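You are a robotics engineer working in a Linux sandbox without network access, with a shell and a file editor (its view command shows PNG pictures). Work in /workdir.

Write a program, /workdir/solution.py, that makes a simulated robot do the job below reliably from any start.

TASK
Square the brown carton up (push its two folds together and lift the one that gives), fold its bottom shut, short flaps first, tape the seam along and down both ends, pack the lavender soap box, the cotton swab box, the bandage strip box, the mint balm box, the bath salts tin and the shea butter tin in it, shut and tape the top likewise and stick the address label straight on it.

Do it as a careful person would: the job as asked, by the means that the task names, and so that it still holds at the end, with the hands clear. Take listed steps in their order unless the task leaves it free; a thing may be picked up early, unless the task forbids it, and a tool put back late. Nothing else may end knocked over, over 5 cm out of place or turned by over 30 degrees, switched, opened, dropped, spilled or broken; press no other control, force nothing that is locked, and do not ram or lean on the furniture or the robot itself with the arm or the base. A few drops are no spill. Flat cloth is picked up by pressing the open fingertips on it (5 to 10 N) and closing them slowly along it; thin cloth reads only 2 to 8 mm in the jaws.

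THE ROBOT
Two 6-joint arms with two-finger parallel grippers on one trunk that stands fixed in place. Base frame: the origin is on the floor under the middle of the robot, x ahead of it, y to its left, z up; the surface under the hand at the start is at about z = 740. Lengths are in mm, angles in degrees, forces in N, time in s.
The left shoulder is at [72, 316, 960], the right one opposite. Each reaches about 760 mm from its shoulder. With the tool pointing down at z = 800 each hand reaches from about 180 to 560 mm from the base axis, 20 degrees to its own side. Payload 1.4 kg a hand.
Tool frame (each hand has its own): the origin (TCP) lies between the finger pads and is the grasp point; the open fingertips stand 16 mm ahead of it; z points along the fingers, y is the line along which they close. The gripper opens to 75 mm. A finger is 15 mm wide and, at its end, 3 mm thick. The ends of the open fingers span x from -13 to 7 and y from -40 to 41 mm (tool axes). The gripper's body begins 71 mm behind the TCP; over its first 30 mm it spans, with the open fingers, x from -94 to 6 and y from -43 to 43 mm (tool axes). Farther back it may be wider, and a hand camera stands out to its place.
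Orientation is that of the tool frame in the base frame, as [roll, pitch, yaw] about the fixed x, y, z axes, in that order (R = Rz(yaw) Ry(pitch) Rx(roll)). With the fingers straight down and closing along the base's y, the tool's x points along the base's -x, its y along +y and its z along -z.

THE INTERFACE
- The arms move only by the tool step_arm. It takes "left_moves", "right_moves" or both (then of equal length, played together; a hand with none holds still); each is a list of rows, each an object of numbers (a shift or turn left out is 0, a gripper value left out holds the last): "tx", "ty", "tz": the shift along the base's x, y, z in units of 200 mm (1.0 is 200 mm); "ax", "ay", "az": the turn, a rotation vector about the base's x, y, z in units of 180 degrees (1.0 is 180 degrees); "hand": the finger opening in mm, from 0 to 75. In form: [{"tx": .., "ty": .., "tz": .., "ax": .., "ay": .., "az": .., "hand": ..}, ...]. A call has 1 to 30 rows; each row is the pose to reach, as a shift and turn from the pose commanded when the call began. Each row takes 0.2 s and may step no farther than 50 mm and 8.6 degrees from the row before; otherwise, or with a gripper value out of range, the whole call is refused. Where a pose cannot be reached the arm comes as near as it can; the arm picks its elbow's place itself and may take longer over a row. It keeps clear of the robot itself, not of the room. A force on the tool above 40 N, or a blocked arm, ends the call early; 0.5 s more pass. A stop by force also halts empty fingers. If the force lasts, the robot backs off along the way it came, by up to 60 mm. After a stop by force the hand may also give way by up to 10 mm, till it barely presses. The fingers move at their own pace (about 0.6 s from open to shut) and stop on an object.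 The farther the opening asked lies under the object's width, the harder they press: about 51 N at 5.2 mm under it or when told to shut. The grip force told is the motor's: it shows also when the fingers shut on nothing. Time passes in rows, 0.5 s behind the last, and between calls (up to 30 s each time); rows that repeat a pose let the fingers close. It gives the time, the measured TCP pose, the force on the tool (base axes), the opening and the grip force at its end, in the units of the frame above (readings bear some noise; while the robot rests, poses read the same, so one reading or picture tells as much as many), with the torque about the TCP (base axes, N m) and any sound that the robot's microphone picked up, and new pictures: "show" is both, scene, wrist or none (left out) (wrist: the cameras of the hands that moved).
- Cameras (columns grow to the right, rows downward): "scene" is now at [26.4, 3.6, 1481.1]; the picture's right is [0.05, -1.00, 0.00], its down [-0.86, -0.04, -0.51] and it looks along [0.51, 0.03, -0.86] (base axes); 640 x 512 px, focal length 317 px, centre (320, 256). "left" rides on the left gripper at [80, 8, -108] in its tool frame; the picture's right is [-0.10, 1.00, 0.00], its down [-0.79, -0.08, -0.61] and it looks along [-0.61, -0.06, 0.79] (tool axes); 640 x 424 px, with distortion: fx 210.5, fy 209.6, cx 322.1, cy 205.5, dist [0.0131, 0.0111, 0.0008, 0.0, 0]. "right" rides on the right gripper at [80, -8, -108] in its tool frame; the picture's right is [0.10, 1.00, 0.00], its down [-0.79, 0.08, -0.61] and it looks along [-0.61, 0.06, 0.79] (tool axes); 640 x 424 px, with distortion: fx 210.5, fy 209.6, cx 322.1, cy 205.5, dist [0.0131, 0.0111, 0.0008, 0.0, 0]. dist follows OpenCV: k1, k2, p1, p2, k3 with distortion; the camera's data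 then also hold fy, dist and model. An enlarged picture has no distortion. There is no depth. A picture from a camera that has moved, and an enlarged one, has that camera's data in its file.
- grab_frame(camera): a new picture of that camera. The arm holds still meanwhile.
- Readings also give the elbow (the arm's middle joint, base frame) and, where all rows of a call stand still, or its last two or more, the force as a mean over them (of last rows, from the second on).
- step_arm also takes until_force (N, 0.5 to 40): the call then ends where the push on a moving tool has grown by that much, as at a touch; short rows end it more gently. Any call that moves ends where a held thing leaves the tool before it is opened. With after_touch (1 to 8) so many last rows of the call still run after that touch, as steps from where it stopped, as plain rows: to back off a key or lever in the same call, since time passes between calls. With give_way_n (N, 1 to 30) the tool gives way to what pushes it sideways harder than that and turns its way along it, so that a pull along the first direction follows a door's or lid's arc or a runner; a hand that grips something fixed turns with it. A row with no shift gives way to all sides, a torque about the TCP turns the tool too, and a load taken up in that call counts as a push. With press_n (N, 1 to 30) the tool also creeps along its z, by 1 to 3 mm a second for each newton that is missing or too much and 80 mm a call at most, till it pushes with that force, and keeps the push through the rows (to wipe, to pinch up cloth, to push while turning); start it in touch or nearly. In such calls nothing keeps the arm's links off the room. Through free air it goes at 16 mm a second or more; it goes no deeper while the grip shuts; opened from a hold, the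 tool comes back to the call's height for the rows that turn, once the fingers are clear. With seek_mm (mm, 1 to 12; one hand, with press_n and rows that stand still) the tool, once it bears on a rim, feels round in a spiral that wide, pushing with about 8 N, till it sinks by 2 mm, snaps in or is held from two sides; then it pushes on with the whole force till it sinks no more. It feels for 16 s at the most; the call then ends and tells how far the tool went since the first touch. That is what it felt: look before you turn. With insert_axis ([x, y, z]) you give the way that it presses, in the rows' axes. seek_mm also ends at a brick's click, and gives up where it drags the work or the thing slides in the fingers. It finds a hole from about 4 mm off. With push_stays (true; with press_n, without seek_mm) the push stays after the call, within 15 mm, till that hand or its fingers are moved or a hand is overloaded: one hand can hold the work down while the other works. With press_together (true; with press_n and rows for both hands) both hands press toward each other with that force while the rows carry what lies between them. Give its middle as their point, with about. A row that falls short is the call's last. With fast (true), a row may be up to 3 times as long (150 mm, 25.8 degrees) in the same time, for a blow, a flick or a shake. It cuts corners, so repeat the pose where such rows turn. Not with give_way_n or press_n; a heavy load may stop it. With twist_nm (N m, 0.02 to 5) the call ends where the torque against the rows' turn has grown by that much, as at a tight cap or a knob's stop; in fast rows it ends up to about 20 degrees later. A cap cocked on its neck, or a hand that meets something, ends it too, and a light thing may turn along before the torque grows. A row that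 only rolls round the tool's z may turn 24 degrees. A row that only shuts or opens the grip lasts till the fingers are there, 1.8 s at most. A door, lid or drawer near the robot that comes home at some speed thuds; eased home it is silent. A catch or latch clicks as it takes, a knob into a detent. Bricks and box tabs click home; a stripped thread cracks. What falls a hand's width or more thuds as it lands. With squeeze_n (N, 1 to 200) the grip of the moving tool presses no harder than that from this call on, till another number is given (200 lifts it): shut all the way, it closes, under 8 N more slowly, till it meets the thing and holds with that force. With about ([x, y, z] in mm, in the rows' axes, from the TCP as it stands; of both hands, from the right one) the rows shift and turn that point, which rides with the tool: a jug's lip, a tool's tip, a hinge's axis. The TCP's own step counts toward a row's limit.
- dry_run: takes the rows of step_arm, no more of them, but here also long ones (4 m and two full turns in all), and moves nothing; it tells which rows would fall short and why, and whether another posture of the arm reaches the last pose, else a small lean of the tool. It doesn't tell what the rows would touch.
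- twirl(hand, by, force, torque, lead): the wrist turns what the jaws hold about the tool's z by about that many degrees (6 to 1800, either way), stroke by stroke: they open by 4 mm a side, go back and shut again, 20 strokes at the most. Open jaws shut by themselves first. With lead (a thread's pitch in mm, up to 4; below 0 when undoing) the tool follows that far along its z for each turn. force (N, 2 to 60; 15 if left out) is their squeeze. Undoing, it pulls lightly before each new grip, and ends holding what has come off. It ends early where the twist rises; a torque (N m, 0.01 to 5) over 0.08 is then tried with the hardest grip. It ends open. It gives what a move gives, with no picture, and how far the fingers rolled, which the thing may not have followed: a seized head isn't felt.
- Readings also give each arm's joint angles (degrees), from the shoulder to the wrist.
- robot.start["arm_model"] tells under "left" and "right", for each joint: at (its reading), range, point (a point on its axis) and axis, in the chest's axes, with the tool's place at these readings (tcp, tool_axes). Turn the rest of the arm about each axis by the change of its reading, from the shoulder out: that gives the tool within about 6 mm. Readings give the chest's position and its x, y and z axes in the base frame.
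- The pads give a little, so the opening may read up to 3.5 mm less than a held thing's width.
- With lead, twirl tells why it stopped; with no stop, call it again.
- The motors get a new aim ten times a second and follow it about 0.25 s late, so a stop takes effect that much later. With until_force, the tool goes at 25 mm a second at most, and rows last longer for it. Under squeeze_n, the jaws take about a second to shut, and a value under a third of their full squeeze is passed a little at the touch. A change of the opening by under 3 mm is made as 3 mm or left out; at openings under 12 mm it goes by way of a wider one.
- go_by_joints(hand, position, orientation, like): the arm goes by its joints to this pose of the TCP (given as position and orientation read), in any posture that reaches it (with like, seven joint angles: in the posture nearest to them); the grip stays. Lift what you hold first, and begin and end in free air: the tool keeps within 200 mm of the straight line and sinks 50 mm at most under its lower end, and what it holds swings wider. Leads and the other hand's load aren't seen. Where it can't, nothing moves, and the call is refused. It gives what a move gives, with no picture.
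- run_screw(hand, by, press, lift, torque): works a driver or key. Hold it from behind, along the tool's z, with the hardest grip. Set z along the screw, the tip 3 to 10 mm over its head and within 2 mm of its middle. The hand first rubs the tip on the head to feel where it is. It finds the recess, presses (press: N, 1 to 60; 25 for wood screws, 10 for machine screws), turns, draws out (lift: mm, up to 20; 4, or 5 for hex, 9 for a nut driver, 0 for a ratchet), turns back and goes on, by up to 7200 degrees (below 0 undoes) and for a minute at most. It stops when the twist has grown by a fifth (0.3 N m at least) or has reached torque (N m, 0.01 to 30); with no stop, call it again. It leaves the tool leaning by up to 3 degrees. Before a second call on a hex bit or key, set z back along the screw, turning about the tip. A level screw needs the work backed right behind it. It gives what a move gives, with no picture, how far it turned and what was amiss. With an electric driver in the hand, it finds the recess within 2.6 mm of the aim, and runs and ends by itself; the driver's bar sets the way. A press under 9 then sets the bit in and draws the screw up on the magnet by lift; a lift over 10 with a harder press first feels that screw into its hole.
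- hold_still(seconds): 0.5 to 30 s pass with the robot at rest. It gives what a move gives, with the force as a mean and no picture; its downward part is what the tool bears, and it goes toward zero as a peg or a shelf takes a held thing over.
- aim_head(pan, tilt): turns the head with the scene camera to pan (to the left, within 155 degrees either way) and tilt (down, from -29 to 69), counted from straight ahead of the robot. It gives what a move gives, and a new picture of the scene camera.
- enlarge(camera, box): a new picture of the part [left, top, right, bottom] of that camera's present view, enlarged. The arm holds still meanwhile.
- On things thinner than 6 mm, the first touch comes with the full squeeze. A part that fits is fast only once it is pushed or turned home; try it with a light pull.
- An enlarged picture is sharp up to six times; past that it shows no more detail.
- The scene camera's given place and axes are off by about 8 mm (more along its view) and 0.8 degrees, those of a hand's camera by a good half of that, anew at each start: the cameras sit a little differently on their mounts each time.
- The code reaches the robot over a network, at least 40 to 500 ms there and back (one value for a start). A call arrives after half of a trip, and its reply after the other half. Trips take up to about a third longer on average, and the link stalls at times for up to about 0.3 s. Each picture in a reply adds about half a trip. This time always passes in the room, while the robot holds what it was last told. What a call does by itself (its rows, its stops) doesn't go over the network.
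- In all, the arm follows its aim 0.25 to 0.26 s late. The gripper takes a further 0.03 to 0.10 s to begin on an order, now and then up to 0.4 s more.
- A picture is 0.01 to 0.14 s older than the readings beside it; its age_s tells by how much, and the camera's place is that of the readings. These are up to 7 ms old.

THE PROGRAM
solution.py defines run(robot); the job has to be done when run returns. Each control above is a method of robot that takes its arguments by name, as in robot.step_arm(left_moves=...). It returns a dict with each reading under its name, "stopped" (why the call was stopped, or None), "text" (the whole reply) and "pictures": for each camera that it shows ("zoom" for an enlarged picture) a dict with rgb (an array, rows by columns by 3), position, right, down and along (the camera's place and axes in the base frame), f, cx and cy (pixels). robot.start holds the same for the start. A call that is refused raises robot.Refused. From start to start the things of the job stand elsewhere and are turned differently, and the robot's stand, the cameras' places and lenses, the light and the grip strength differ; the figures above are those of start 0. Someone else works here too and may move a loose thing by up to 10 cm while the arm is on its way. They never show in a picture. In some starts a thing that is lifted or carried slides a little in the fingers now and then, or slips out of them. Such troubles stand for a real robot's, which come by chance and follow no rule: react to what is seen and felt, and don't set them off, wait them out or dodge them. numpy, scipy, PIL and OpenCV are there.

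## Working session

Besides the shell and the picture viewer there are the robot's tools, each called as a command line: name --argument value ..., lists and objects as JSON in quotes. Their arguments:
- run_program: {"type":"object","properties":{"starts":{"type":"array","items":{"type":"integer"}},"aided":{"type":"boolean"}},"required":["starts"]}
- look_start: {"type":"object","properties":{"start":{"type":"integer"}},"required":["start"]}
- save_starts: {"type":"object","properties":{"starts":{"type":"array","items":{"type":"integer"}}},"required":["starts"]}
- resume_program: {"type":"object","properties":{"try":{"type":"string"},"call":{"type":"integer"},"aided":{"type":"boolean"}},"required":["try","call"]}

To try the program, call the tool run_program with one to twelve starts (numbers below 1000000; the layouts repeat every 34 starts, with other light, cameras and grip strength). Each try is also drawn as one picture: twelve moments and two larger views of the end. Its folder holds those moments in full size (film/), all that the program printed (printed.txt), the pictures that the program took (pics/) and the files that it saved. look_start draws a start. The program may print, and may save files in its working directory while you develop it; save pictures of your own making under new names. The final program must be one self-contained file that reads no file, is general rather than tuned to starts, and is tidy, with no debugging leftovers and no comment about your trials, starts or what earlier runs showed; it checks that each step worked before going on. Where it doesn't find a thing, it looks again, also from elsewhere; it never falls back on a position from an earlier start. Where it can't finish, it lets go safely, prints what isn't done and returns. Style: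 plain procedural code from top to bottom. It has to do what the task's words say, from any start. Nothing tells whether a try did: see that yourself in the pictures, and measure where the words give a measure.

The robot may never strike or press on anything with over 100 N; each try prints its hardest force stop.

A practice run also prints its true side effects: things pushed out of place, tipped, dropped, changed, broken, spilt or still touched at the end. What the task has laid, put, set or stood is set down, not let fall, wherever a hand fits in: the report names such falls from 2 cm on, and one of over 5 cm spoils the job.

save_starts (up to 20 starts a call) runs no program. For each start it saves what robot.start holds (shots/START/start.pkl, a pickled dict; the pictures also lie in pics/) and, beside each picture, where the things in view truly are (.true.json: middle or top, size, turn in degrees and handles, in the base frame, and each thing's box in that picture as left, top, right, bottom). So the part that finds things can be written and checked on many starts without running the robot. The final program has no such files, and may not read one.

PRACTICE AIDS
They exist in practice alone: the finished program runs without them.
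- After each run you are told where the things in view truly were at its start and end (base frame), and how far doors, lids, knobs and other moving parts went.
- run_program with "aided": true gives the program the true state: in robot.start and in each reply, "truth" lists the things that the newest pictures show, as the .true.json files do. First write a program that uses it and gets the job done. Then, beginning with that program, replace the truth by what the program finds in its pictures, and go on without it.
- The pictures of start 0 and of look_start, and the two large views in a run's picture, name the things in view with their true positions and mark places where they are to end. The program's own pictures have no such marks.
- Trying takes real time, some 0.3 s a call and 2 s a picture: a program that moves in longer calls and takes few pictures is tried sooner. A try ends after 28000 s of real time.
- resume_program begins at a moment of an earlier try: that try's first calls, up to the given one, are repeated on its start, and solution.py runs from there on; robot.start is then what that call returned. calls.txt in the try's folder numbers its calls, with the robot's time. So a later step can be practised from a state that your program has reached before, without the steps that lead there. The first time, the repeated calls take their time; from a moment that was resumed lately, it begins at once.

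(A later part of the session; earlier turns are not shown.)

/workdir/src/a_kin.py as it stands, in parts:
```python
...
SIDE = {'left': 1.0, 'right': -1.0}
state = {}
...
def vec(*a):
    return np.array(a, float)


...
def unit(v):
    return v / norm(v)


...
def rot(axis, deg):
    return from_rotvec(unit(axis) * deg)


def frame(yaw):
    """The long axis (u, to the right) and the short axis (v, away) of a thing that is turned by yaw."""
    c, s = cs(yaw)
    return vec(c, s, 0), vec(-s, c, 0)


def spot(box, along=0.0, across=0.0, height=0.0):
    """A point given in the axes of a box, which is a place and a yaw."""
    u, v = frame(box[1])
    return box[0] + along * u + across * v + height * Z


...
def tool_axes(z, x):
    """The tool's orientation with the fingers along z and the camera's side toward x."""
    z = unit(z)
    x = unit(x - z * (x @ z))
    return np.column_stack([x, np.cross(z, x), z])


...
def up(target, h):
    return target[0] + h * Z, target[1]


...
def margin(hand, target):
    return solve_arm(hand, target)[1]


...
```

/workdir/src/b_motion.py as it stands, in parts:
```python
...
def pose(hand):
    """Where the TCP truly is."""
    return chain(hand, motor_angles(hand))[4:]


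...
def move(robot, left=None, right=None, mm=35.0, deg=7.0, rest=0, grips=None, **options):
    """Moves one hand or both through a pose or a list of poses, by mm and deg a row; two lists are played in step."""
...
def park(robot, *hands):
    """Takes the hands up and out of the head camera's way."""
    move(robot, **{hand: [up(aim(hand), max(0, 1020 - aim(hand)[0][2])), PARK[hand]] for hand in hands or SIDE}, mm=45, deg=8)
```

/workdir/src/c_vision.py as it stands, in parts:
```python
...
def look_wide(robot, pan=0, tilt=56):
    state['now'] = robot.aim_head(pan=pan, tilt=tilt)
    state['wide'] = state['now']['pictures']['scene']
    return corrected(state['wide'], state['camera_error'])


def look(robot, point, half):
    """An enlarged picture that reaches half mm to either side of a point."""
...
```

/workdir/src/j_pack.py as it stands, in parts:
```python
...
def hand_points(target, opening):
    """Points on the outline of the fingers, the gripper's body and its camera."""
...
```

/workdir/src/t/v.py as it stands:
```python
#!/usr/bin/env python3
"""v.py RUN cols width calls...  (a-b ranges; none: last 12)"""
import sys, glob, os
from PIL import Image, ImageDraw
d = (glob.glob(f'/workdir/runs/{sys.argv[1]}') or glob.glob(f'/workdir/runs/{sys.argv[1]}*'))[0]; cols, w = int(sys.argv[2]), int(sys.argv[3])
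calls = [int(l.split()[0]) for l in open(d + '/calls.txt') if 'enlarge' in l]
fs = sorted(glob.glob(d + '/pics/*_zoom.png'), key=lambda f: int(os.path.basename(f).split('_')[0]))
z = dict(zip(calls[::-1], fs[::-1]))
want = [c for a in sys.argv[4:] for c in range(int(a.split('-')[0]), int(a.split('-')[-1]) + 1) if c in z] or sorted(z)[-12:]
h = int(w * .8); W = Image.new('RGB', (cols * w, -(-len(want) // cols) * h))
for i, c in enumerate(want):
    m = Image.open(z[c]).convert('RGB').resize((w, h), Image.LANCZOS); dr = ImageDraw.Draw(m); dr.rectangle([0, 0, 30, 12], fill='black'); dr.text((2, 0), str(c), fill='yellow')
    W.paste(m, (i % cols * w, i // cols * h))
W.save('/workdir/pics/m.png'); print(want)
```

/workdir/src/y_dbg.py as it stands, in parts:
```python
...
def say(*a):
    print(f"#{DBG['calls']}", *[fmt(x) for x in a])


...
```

View /workdir/pics/m.png

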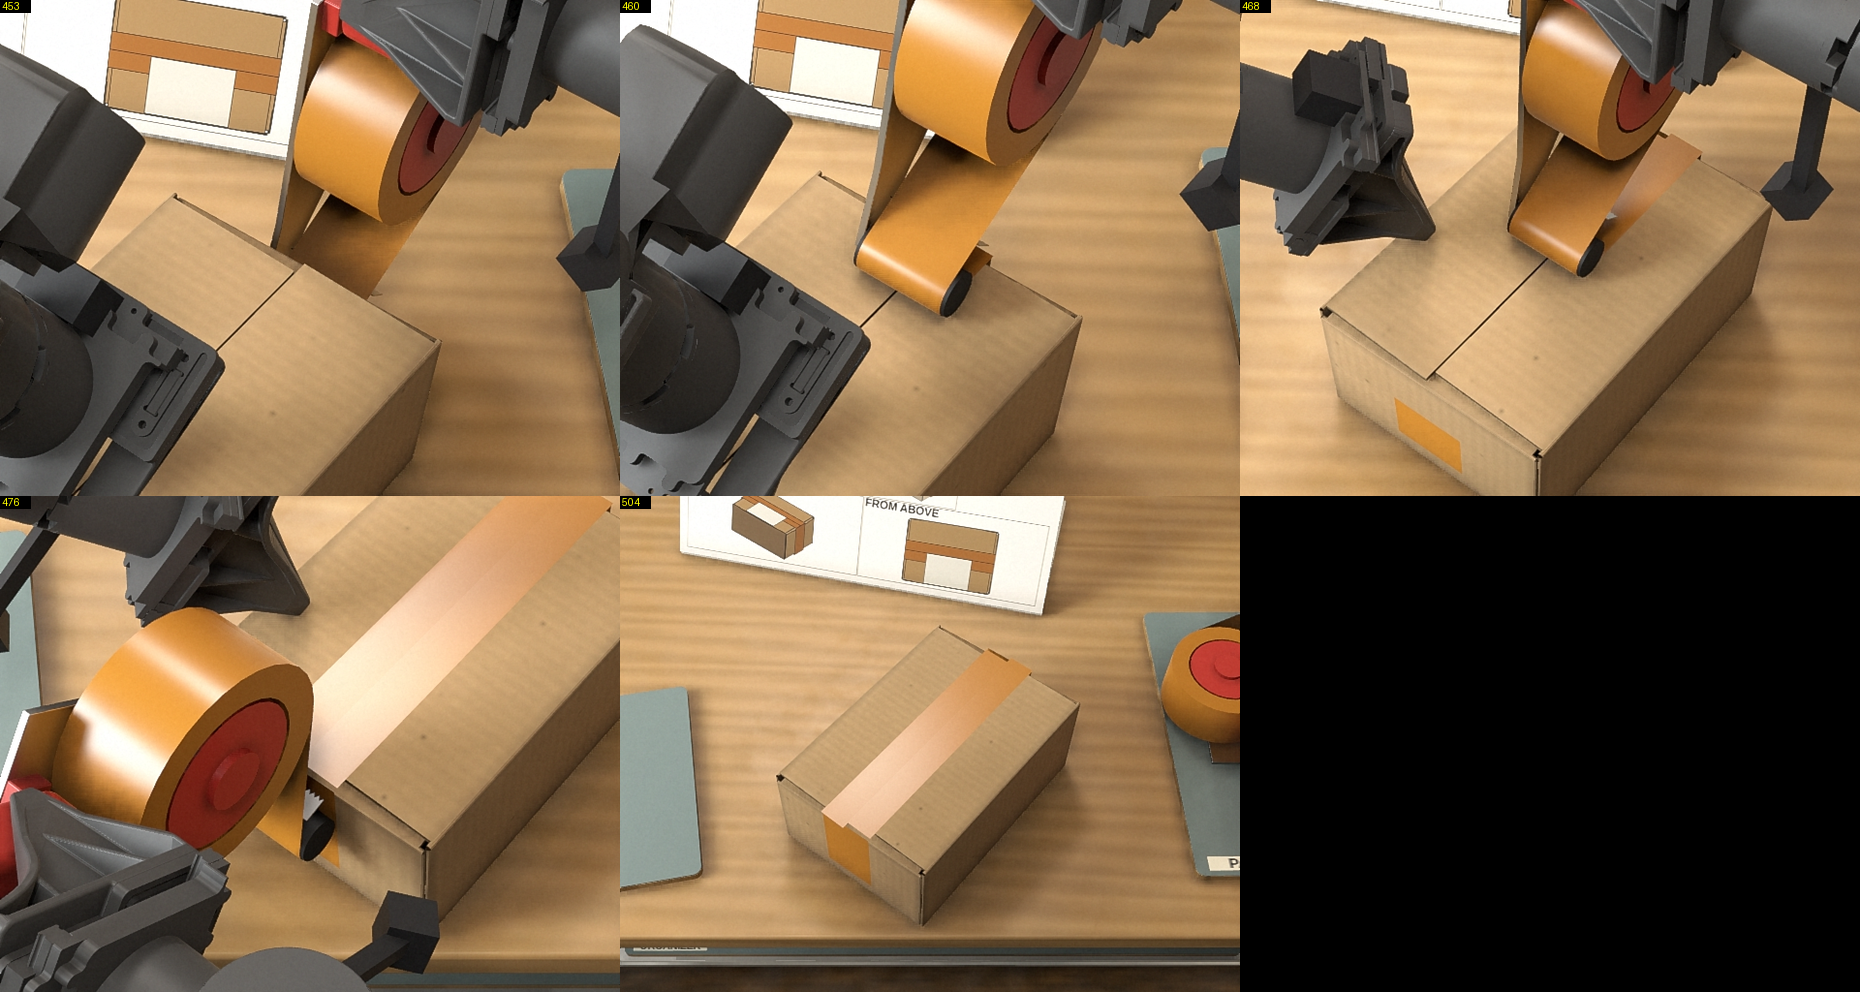

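View /workdir/runs/069_start28/film.png

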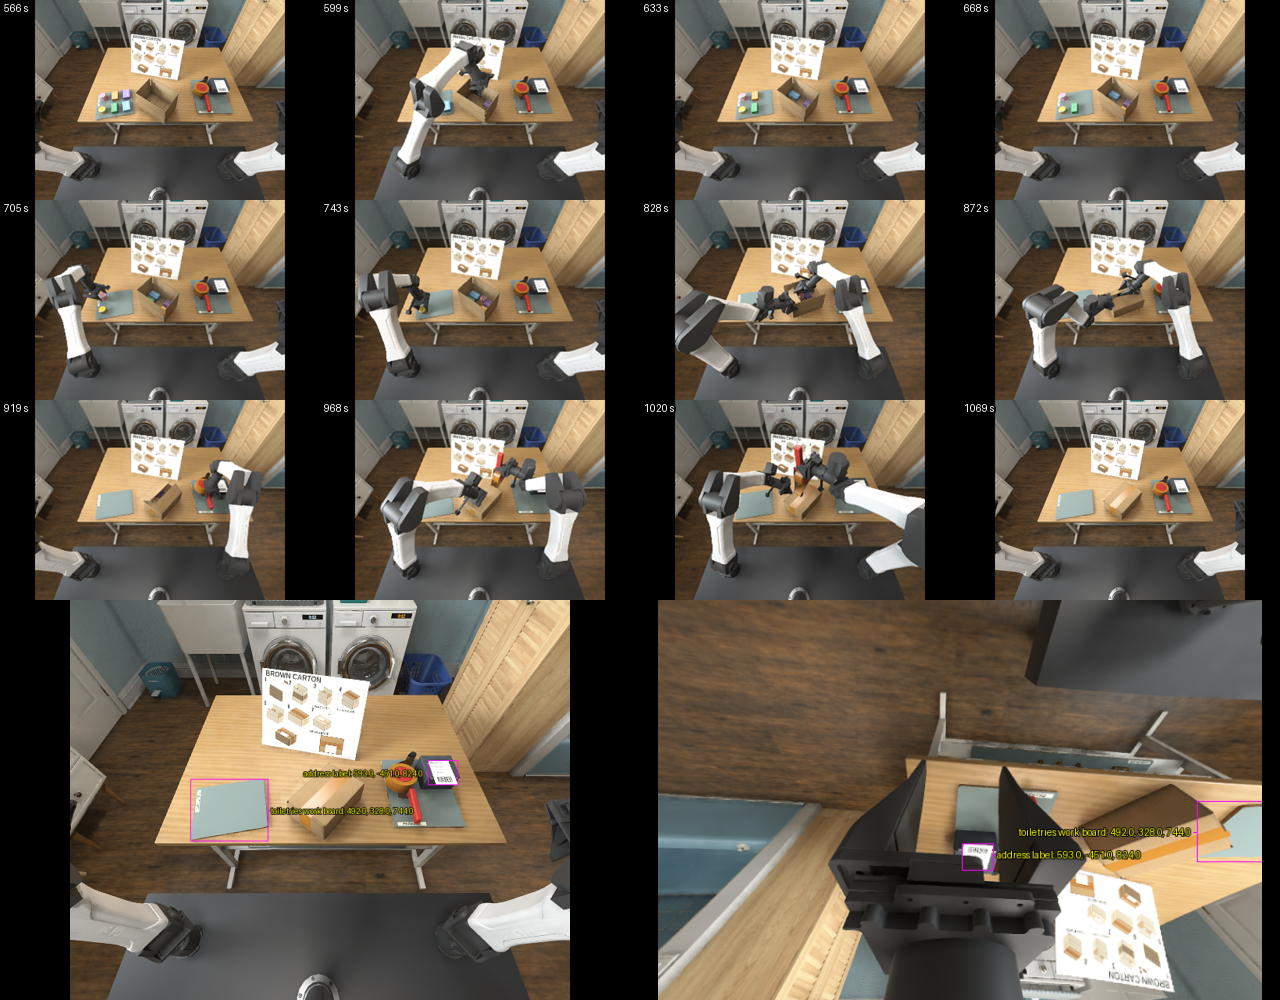

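```bash
cd /workdir; grep -n "roller\|!!" runs/066_start28/printed.txt | head -60; cat > /tmp/x1.py <<'EOF'
def ends(robot):
    box = state['carton']; u, v = frame(box[1])
    for hand, s in SIDE.items():
        for dist, h, tilt in ((170, 130, 20),):
            eye = spot(box, -s * (112 + dist), -40, h)
            d = unit(spot(box, -s * 112, 0, 50) - eye)
            best = None
            for roll in range(0, 360, 15):
                C = tool_axes(d, Z) @ rot(Z, roll)
                R = C @ rot(Y, 37)
                t = (eye - R @ vec(80, 8 * s, -108), R)
                m = margin(hand, t)
                if hand_points(t, 0)[:, 2].min() > 835 and (best is None or m > best[0]): best = m, t
            say(hand, best[0], best[1][0])
            move(robot, **{hand: [up(best[1], 100), best[1]]}, grips={hand: 75}, rest=2)
            robot.enlarge(camera=hand, box=[200, 110, 440, 300])
            park(robot, hand)
    look(robot, spot(box, -112, 0, 60), 80)
    look(robot, spot(box, 112, 0, 98), 80)
JOB = JOB + (('ends', ends),)
EOF
src/mk.py from=069_start28:21 /tmp/x1.py
```

```text
10:#167   !! stopped in row 6 (right hand): the held thing left the tool; the commanded pose is now the measured one 
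23:#186    roller [150 -56 0] [149.3 0.2 -54.7] [0.5 -0.1 -0.9]
24:#187    roller [140 -56 0] [139.5 -0.4 -58.1] [0.8 0.2 0.5]
25:#188    roller [122 -56 0 4] [123.6 0.9 -56.8] [0.8 -0.5 0.5]
26:#189    roller [123.6 -56 0 7] [121.2 0.9 -57] [0.8 -1.1 0.5]
29:#191   !!  rip
30:#191    roller [121.2 -14 0 7 -2] [120.6 3.4 -11.6] [0.8 -3.4 0.5]
31:#192    roller [121.2 -9 0 7 -2] [120.6 2.1 -6] [0.8 -4.9 0.5]
32:#193   !!  rip
33:#193    roller [121.2 -4 0 7 -2] [116.4 3.2 5.3] [0.8 -7.1 0.5]
34:#194    roller [121.2 1 0 5 -2] [86.6 -4.2 12.1] [0.8 -4.2 0.5]
35:#195   !!  rip
36:#195    roller [86.6 9.1 0 2 8] [72.7 -5.9 9.7] [0.8 -0 0.5]
37:#196   !!  rip
38:#196    roller [66.7 9.7 0 2 9] [55.6 -0.9 9.3] [0.8 0.6 0.5]
40:#198   !!  rip
41:#198    roller [51.2 9.3 0 2 9] [40.6 0.3 9.2] [8.3 0.4 0.5]
42:#199   !!  rip
43:#199    roller [7.2 9.3 5 2 9] [3.9 0.7 8.7] [10.6 -0.1 0.5]
46:#206   !!  rip, rip, rip, rip
47:#206    roller [-60 9.3 40 2 9] [-60.4 4 6.7] [10.9 -3 0.5]
48:#207   !!  rip
49:#207    roller [-85 6.7 54 2 9] [-83 2.3 6.1] [9.6 -4.5 0.5]
50:#208   !!  rip
51:#208    roller [-101.4 6.1 54 2 9] [-100 0.2 6.2] [8.6 -4.7 0.5]
52:#209    roller [-129.4 -21.9 54 0 2] [-125.1 -8.9 -32.4] [8.6 1.5 0.5]
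53:#211   !!  rip
54:#211    roller [-125.4 -21.9 54 -4 2] [-120 -3.8 -33.2] [8.6 4.2 8.4]
55:#212    roller [-120 -21.9 54 -7 2] [-111.4 -3.7 -28.6] [8.6 6.8 8.4]
57:#214   !!  rip
58:#214    roller [-120 -65.9 52 -7 2] [-111.2 2.7 -65.6] [8.6 4.9 8.4]
59:#215    roller [-120 -65.9 44 -5 0] [-111.7 4.9 -57.9] [8.6 1.5 8.4]
60:#216   !!  snap
61:#216    roller [-120 -65.9 37 -5 0] [-113.5 4.7 -56.1] [8.6 -1.8 8.4]
resume 069_start28 call 505
```

resume_program --try "069_start28" --call 505 --aided true

```text
start 28: the program crashed; ended at 1069 s after 0 calls; force stops 0; side effects: none; picture: runs/070_start28/film.png
truly, at the start (base frame, mm): brown carton middle [501.0, 24.0, 742.0], turned -97.0 degrees; lavender soap box middle [563.0, 250.0, 763.0], turned -169.0 degrees; brown carton inside top [459.0, 30.0, 818.0], turned -97.0 degrees; cotton swab box middle [455.0, 229.0, 764.0], turned -169.0 degrees; bandage strip box middle [547.0, 333.0, 762.0], turned -169.0 degrees; mint balm box middle [439.0, 312.0, 766.0], turned -169.0 degrees; bath salts tin middle [532.0, 412.0, 773.0], turned -169.0 degrees; shea butter tin middle [424.0, 391.0, 766.0], turned -169.0 degrees; address label middle [593.0, -451.0, 824.0], turned -89.0 degrees; brown carton back bottom flap middle [397.0, -114.0, 751.0], turned to 0.0 degrees (shut 90.0, open 0.0); brown carton front bottom flap middle [416.0, 35.0, 742.0], turned to 0.0 degrees (shut 90.0, open 0.0); brown carton right bottom flap middle [396.0, -149.0, 744.0], turned to -0.0 degrees (shut 90.0, open 0.0); brown carton left bottom flap middle [424.0, 70.0, 748.0], turned to 0.0 degrees (shut 90.0, open 0.0); brown carton back wall middle [482.0, -124.0, 751.0], turned to 178.0 degrees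 (shut 90.0, open 0.0); brown carton left wall middle [506.0, 59.0, 748.0], turned to 2.0 degrees (shut 90.0, open 0.0); brown carton back top flap middle [568.0, -135.0, 751.0], turned to 0.0 degrees (shut 90.0, open 0.0)
truly, at the end (base frame, mm): brown carton middle [539.0, 34.0, 790.0], turned -40.0 degrees; address label middle [593.0, -451.0, 824.0], turned -89.0 degrees; red tape gun middle [449.0, -375.0, 778.0], turned -91.0 degrees; toiletries work board middle [492.0, 328.0, 744.0], turned -169.0 degrees
truly, parts that move: brown carton back bottom flap turns from 90 (shut) to 0 (open) degrees: 0 at the start, 0 to 0 on the way, 0 at the end; brown carton front bottom flap turns from 90 (shut) to 0 (open) degrees: 0 at the start, 0 to 90.2 on the way, 90 at the end; brown carton right bottom flap turns from 90 (shut) to 0 (open) degrees: -0 at the start, -0 to -0 on the way, -0 at the end; brown carton left bottom flap turns from 90 (shut) to 0 (open) degrees: 0 at the start, 0 to 0 on the way, 0 at the end; brown carton back wall turns from 90 (shut) to 0 (open) degrees: 178 at the start, 92.4 to 178 on the way, 92.4 at the end; brown carton left wall turns from 90 (shut) to 0 (open) degrees: 2 at the start, 2 to 87.6 on the way, 87.6 at the end; brown carton back top flap turns from 90 (shut) to 0 (open) degrees: 0 at the start, 0 to 90.3 on the way, 90.2 at the end; brown carton left top flap turns from 90 (shut) to 0 (open) degrees: -0.7 at the start, -0.7 to 107.5 on the way, 90 at the end
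== stage 21 ends call 505 t=1069
Traceback (most recent call last):
  File "solution.py", line 1420, in run
    step(robot)
    ~~~~^^^^^^^
  File "solution.py", line 1442, in ends
    say(hand, best[0], best[1][0])
              ~~~~^^^
TypeError: 'NoneType' object is not subscriptable
```

```bash
cd /workdir; cat > /tmp/x1.py <<'EOF'
def peek(robot, hand, target, eye, half=70, low=850):
    s = SIDE[hand]; d = unit(target - eye); best = None
    for roll in range(0, 360, 15):
        for off in (10, 20):
            R = tool_axes(d, Z) @ rot(Z, roll) @ rot(Y, off)
            t = (eye - R @ vec(80, 8 * s, -108), R)
            m = min(margin(hand, t), margin(hand, up(t, 60)))
            if hand_points(t, 0)[:, 2].min() > low and (best is None or m > best[0]): best = m, t
    say(hand, best[0], best[1][0])
    move(robot, **{hand: [up(best[1], 60), best[1]]}, grips={hand: 75}, rest=2)
    pic = robot.grab_frame(camera=hand)['pictures'][hand]
    p, R = pose(hand); c = (target - (p + R @ vec(80, 8 * s, -108))) @ R
    c = c @ np.array([[-0.1 * s, 1, 0], [-0.79, -0.08 * s, -0.61], [-0.61, -0.06 * s, 0.79]]).T
    px = c[:2] / c[2] * 210 + (322, 205); h = half * 210 / c[2]
    robot.enlarge(camera=hand, box=[int(np.clip(a, 0, b)) for a, b in zip((px[0] - h, px[1] - .8 * h, px[0] + h, px[1] + .8 * h), (640, 424, 640, 424))])
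    park(robot, hand)
def ends(robot):
    box = state['carton']; u, v = frame(box[1])
    for hand, s in SIDE.items():
        peek(robot, hand, spot(box, -s * 112, 0, 55), spot(box, -s * 290, -40 if s < 0 else 40, 215), 100)
    look(robot, spot(box, -112, 0, 60), 80)
    look(robot, spot(box, 112, 0, 98), 80)
JOB = JOB + (('ends', ends),)
EOF
src/mk.py from=069_start28:21 /tmp/x1.py
```

```text
resume 069_start28 call 505
```

resume_program --try "069_start28" --call 505 --aided true

```text
start 28: the program ran to its end; ended at 1089 s after 11 calls; force stops 0; side effects: none; picture: runs/071_start28/film.png
truly, at the start (base frame, mm): brown carton middle [501.0, 24.0, 742.0], turned -97.0 degrees; lavender soap box middle [563.0, 250.0, 763.0], turned -169.0 degrees; brown carton inside top [459.0, 30.0, 818.0], turned -97.0 degrees; cotton swab box middle [455.0, 229.0, 764.0], turned -169.0 degrees; bandage strip box middle [547.0, 333.0, 762.0], turned -169.0 degrees; mint balm box middle [439.0, 312.0, 766.0], turned -169.0 degrees; bath salts tin middle [532.0, 412.0, 773.0], turned -169.0 degrees; shea butter tin middle [424.0, 391.0, 766.0], turned -169.0 degrees; address label middle [593.0, -451.0, 824.0], turned -89.0 degrees; brown carton back bottom flap middle [397.0, -114.0, 751.0], turned to 0.0 degrees (shut 90.0, open 0.0); brown carton front bottom flap middle [416.0, 35.0, 742.0], turned to 0.0 degrees (shut 90.0, open 0.0); brown carton right bottom flap middle [396.0, -149.0, 744.0], turned to -0.0 degrees (shut 90.0, open 0.0); brown carton left bottom flap middle [424.0, 70.0, 748.0], turned to 0.0 degrees (shut 90.0, open 0.0); brown carton back wall middle [482.0, -124.0, 751.0], turned to 178.0 degrees (shut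 90.0, open 0.0); brown carton left wall middle [506.0, 59.0, 748.0], turned to 2.0 degrees (shut 90.0, open 0.0); brown carton back top flap middle [568.0, -135.0, 751.0], turned to 0.0 degrees (shut 90.0, open 0.0)
truly, at the end (base frame, mm): brown carton middle [539.0, 34.0, 790.0], turned -40.0 degrees; address label middle [593.0, -451.0, 824.0], turned -89.0 degrees; red tape gun middle [449.0, -375.0, 778.0], turned -91.0 degrees; toiletries work board middle [492.0, 328.0, 744.0], turned -169.0 degrees
truly, parts that move: brown carton back bottom flap turns from 90 (shut) to 0 (open) degrees: 0 at the start, 0 to 90 on the way, 90 at the end; brown carton front bottom flap turns from 90 (shut) to 0 (open) degrees: 0 at the start, 0 to 90 on the way, 90 at the end; brown carton right bottom flap turns from 90 (shut) to 0 (open) degrees: -0 at the start, -0 to 89.7 on the way, 89.7 at the end; brown carton left bottom flap turns from 90 (shut) to 0 (open) degrees: 0 at the start, 0 to 89.7 on the way, 89.7 at the end; brown carton back wall turns from 90 (shut) to 0 (open) degrees: 178 at the start, 92.4 to 178 on the way, 92.4 at the end; brown carton left wall turns from 90 (shut) to 0 (open) degrees: 2 at the start, 2 to 87.6 on the way, 87.6 at the end; brown carton back top flap turns from 90 (shut) to 0 (open) degrees: 0 at the start, 0 to 90.2 on the way, 90.2 at the end; brown carton left top flap turns from 90 (shut) to 0 (open) degrees: 90 at the start, 90 to 90 on the way, 90 at the end
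== stage 21 ends call 505 t=1069
#505 left 54.45 [406.6 113.8 911.9]
#509 right -37.80 [612.4 -194.4 864]
== stage 22 end call 516 t=1089
```

```bash
cd /workdir; python3 src/t/v.py 071 2 700
```

```text
[508, 512, 514, 515]
```

View /workdir/pics/m.png

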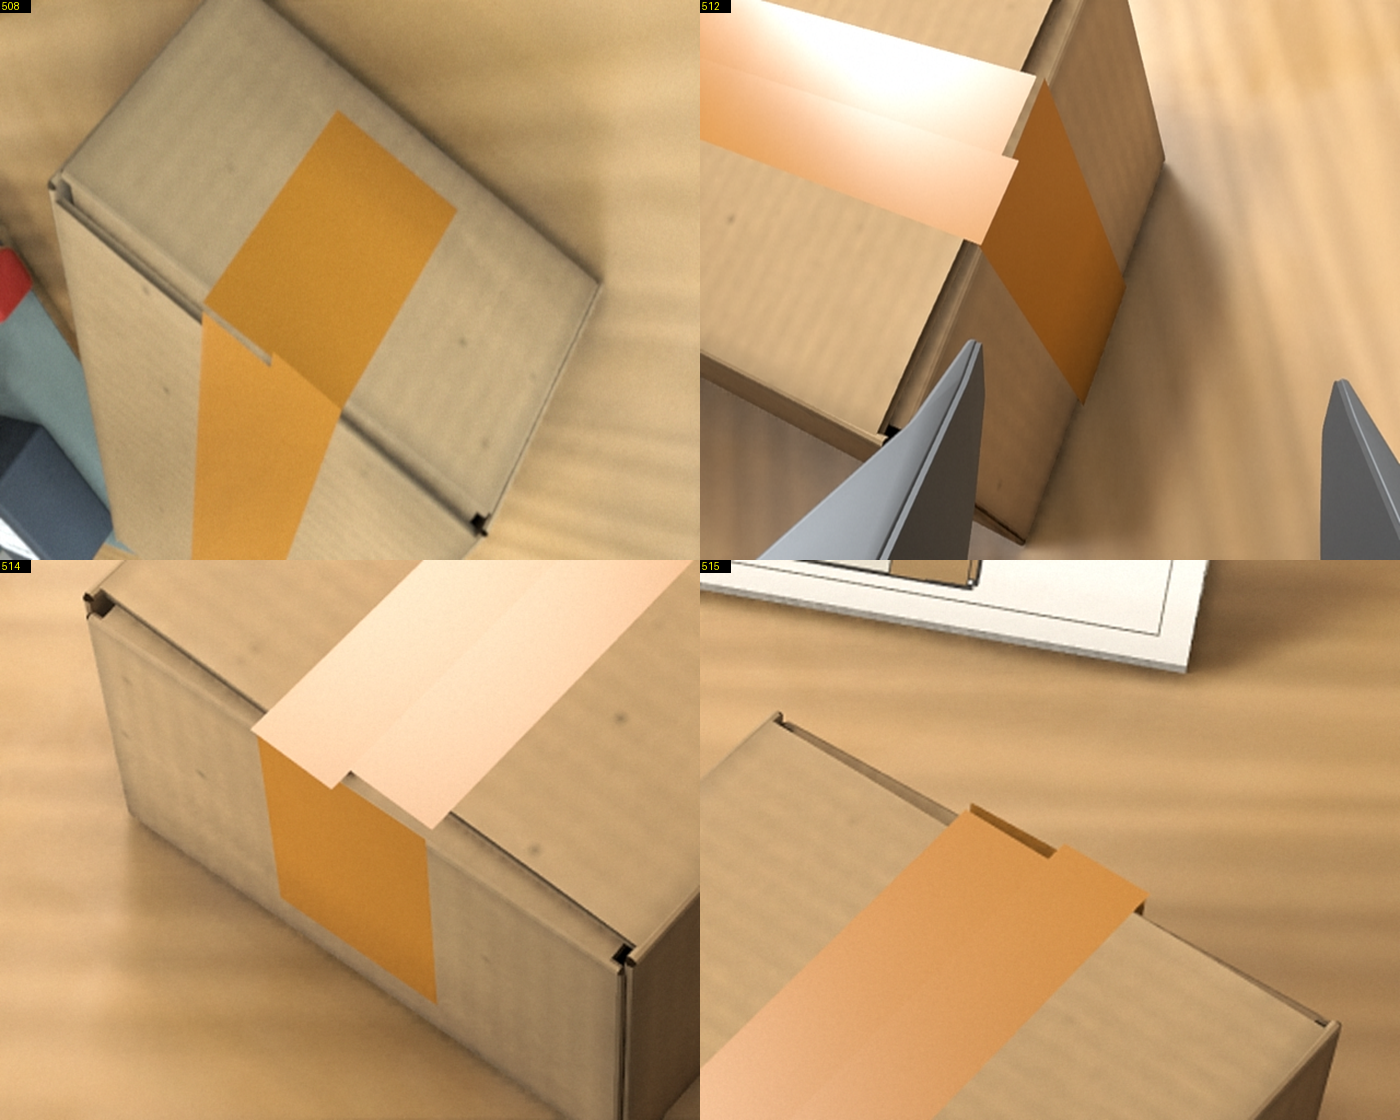

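```bash
cd /workdir; grep -n "saw\|last wall\|down" runs/066_start28/printed.txt runs/067_start28/printed.txt | cut -c1-150; python3 src/t/v.py 066 3 620 190-230; cp pics/m.png pics/m1.png;  python3 src/t/v.py 067 3 620 236-256
```

```text
runs/066_start28/printed.txt:2:#151   saw red tape gun [571.3 -321.9] 0.4 score 0.60 1.00 err [6.3 3.1] -0.6
runs/066_start28/printed.txt:7:#162   saw red tape gun [468.1 -377.5] -88.6 score 0.71 1.00 err [4.1 0.5] 1.4
runs/066_start28/printed.txt:8:#164   saw red tape gun [468.3 -378] -88.2 score 0.60 0.66 err [4.3 -0] 1.8
runs/066_start28/printed.txt:14:#171   saw red tape gun [463.4 -372.9] -88.5 score 0.71 1.00 err [4.4 0.1] 0.5
runs/066_start28/printed.txt:15:#173   saw red tape gun [463.3 -373.5] -88.0 score 0.61 0.65 err [4.3 -0.5] 1.0
runs/066_start28/printed.txt:56:#213 last wall c[449 -91 864] y-35.0 t90 bbf=90 lbf=90 lw=87 fbf=90 rbf=90
runs/066_start28/printed.txt:63:#228   saw red tape gun [468.3 -378.7] -88.8 score 0.71 1.00 err [4.3 0.3] 1.2
runs/066_start28/printed.txt:64:#230   saw red tape gun [436.8 -395] -87.0 score 0.43 0.12 err [-27.2 -16] 3.0
runs/066_start28/printed.txt:65:#231   saw red tape gun [578 -432.6] -84.7 score 0.50 0.00 err [114 -53.6] 5.3
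runs/066_start28/printed.txt:66:#233   saw red tape gun [407.6 -430.2] -94.1 score 0.51 0.00 err [-56.4 -51.2] -4.1
runs/066_start28/printed.txt:67:#236   saw red tape gun [406.2 -435.5] -95.0 score 0.52 0.00 err [-57.8 -56.5] -5.0
runs/067_start28/printed.txt:2:#228   saw red tape gun [468.3 -386.4] -88.8 score 0.71 1.00 err [4.3 0.6] 1.2
runs/067_start28/printed.txt:4:#240   saw red tape gun [567.5 -324.5] -2.1 score 0.74 1.00
runs/067_start28/printed.txt:6:#242   saw (172, (90, 90)) [504.7 -32.8] -34.4 score 0.59 err [9.7 0.8] 0.6
runs/067_start28/printed.txt:8:#248   saw (172, (90, 90)) [497 -28.3] -91.2 score 0.63 err [6 -3] -0.2
runs/067_start28/printed.txt:12:#253 down  | l p[477 104 861] e[1 3 2] a[0 -0 0] F[-4 6 1] g44 | r p[468 -151 863] e[4 -7 5] a[1 -0 -1] F[-3 -7 0] g44
runs/067_start28/printed.txt:13:#254 down c[462 -23 897] y-93.0 t179 lw=88 rbf=90 lbf=90 rtf=0 ltf=1 fbf=90 bbf=90
runs/067_start28/printed.txt:16:#258   saw one end shut [428.5 -19.2] -92.6 score 0.63 err [3.4 1.9] 0.4
runs/067_start28/printed.txt:22:#266 down  | l p[534 -14 893] e[-2 2 6] a[-0 1 1] F[-7 3 5] g3
runs/067_start28/printed.txt:23:#267 down c[533 -32 790] y-119.0 t90 ftf=14 ltf=1 rtf=0 btf=0 lw=88 fbf=90 lbf=90
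runs/067_start28/printed.txt:24:#271   saw (98, (0, 0)) [456.6 12.2] -117.6 score 0.60 err [4.2 -1.2] 1.4
runs/067_start28/printed.txt:27:#279   saw (98, (0, 0)) [467.1 16.6] -124.8 score 0.61 err [2.8 0.5] 1.2
[190, 197, 205, 213, 228, 230]
[240, 242, 248, 251, 254]
```

View /workdir/pics/m1.png

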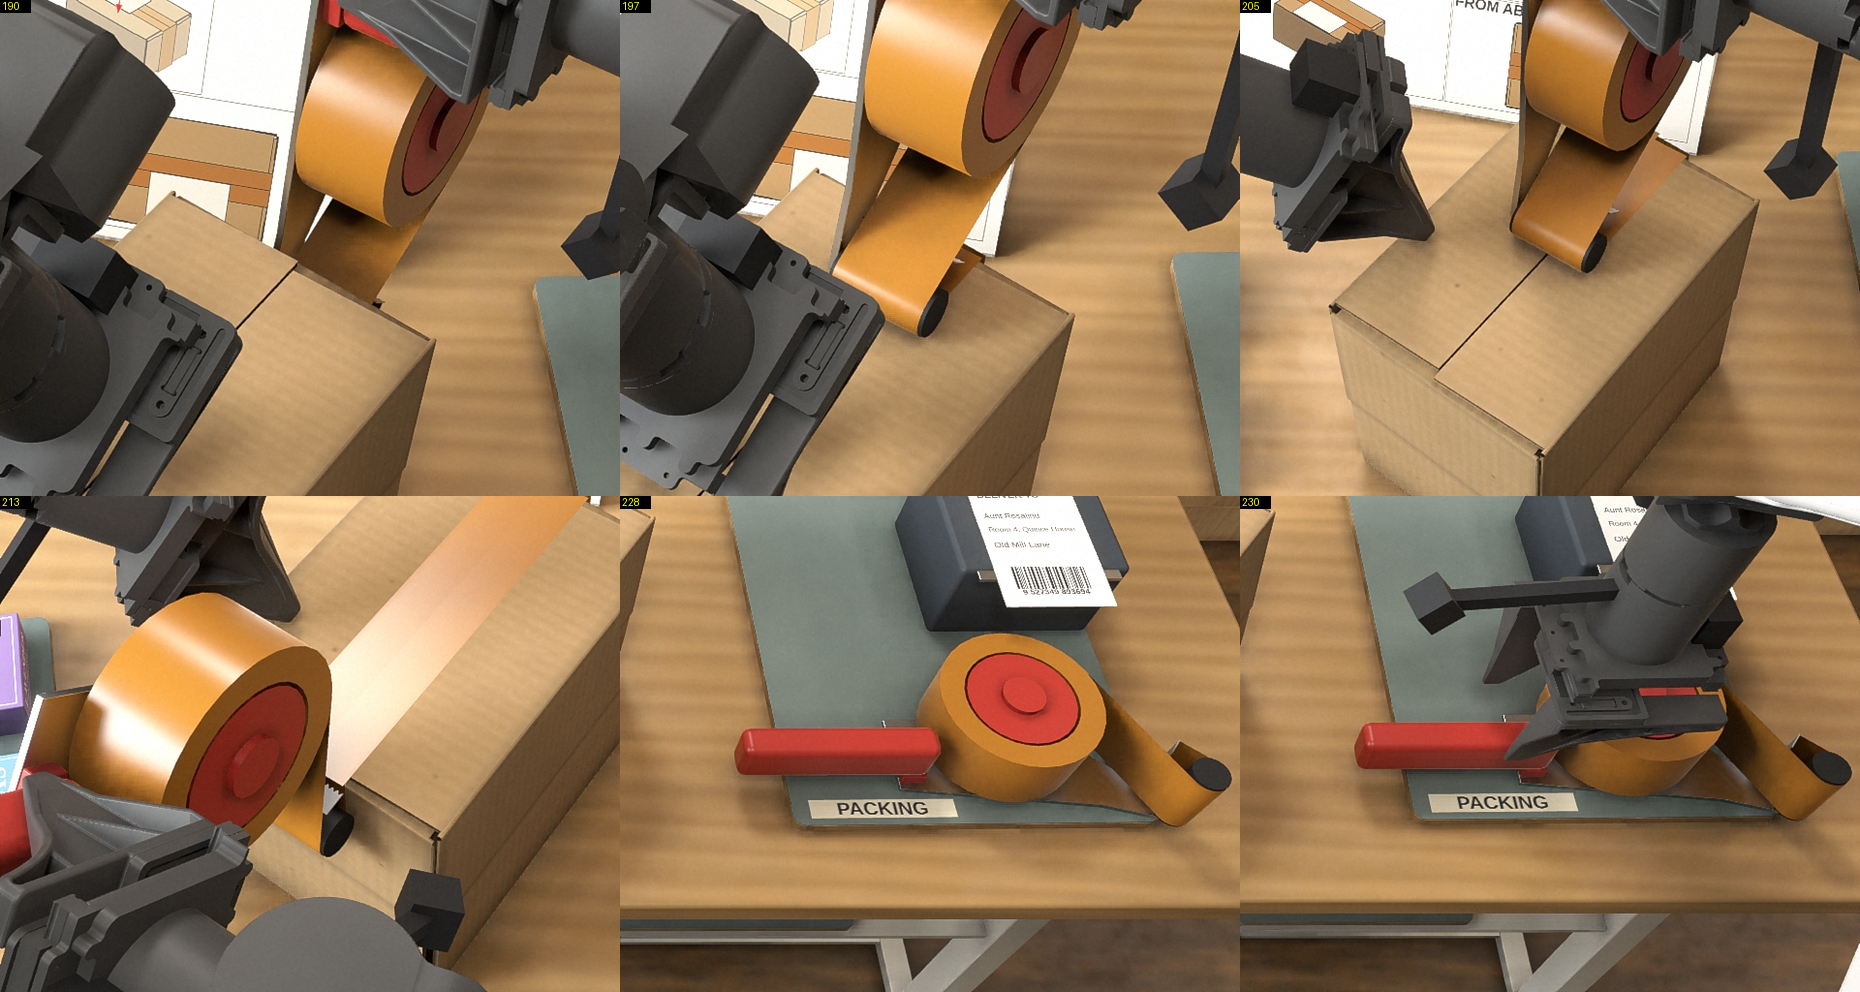

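View /workdir/pics/m.png

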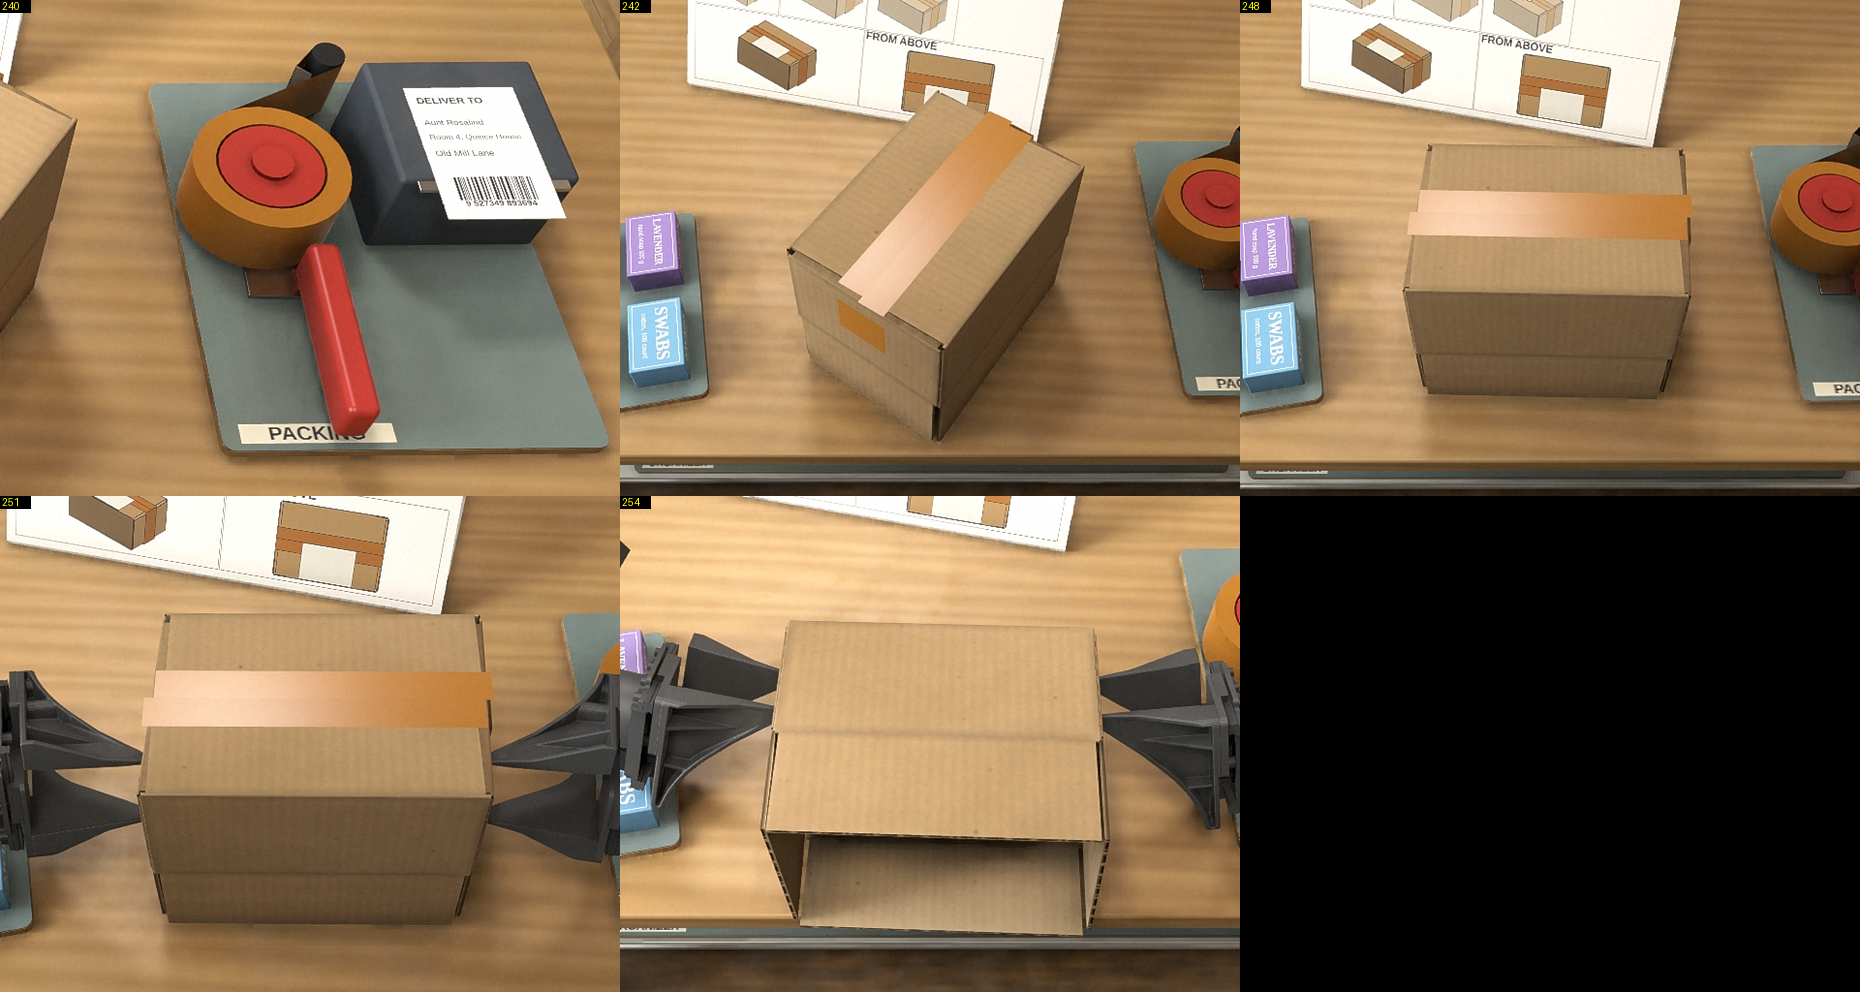

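```bash
cd /workdir; cat > /tmp/x1.py <<'EOF'
def card(robot):
    look_wide(robot, 0, 35)
    for p, h in ((vec(860, 20, 900), 230), (vec(830, 80, 820), 100), (vec(810, -70, 820), 100), (vec(870, -80, 980), 100)):
        look(robot, p, h)
JOB = JOB + (('ends', card),)
EOF
src/mk.py from=069_start28:21 /tmp/x1.py
```

```text
resume 069_start28 call 505
```

resume_program --try "069_start28" --call 505 --aided true

```text
start 28: the program ran to its end; ended at 1072 s after 6 calls; force stops 0; side effects: none; picture: runs/072_start28/film.png
truly, at the start (base frame, mm): brown carton middle [501.0, 24.0, 742.0], turned -97.0 degrees; lavender soap box middle [563.0, 250.0, 763.0], turned -169.0 degrees; brown carton inside top [459.0, 30.0, 818.0], turned -97.0 degrees; cotton swab box middle [455.0, 229.0, 764.0], turned -169.0 degrees; bandage strip box middle [547.0, 333.0, 762.0], turned -169.0 degrees; mint balm box middle [439.0, 312.0, 766.0], turned -169.0 degrees; bath salts tin middle [532.0, 412.0, 773.0], turned -169.0 degrees; shea butter tin middle [424.0, 391.0, 766.0], turned -169.0 degrees; address label middle [593.0, -451.0, 824.0], turned -89.0 degrees; brown carton back bottom flap middle [397.0, -114.0, 751.0], turned to 0.0 degrees (shut 90.0, open 0.0); brown carton front bottom flap middle [416.0, 35.0, 742.0], turned to 0.0 degrees (shut 90.0, open 0.0); brown carton right bottom flap middle [396.0, -149.0, 744.0], turned to -0.0 degrees (shut 90.0, open 0.0); brown carton left bottom flap middle [424.0, 70.0, 748.0], turned to 0.0 degrees (shut 90.0, open 0.0); brown carton back wall middle [482.0, -124.0, 751.0], turned to 178.0 degrees (shut 90.0, open 0.0); brown carton left wall middle [506.0, 59.0, 748.0], turned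 to 2.0 degrees (shut 90.0, open 0.0); brown carton back top flap middle [568.0, -135.0, 751.0], turned to 0.0 degrees (shut 90.0, open 0.0)
truly, at the end (base frame, mm): brown carton middle [539.0, 34.0, 790.0], turned -40.0 degrees; address label middle [593.0, -451.0, 824.0], turned -89.0 degrees; red tape gun middle [449.0, -375.0, 778.0], turned -91.0 degrees; toiletries work board middle [492.0, 328.0, 744.0], turned -169.0 degrees
truly, parts that move: brown carton back bottom flap turns from 90 (shut) to 0 (open) degrees: 0 at the start, 0 to 0 on the way, 0 at the end; brown carton front bottom flap turns from 90 (shut) to 0 (open) degrees: 0 at the start, 0 to 0 on the way, 0 at the end; brown carton right bottom flap turns from 90 (shut) to 0 (open) degrees: -0 at the start, -0 to -0 on the way, -0 at the end; brown carton left bottom flap turns from 90 (shut) to 0 (open) degrees: 0 at the start, 0 to 0 on the way, 0 at the end; brown carton back wall turns from 90 (shut) to 0 (open) degrees: 178 at the start, 178 to 178 on the way, 178 at the end; brown carton left wall turns from 90 (shut) to 0 (open) degrees: 2 at the start, 2 to 2 on the way, 2 at the end; brown carton back top flap turns from 90 (shut) to 0 (open) degrees: 0 at the start, 0 to 0 on the way, 0 at the end
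== stage 21 ends call 505 t=1069
== stage 22 end call 511 t=1072
```

```bash
cd /workdir; python3 src/t/v.py 072 2 800
```

```text
[507, 508, 509, 510]
```

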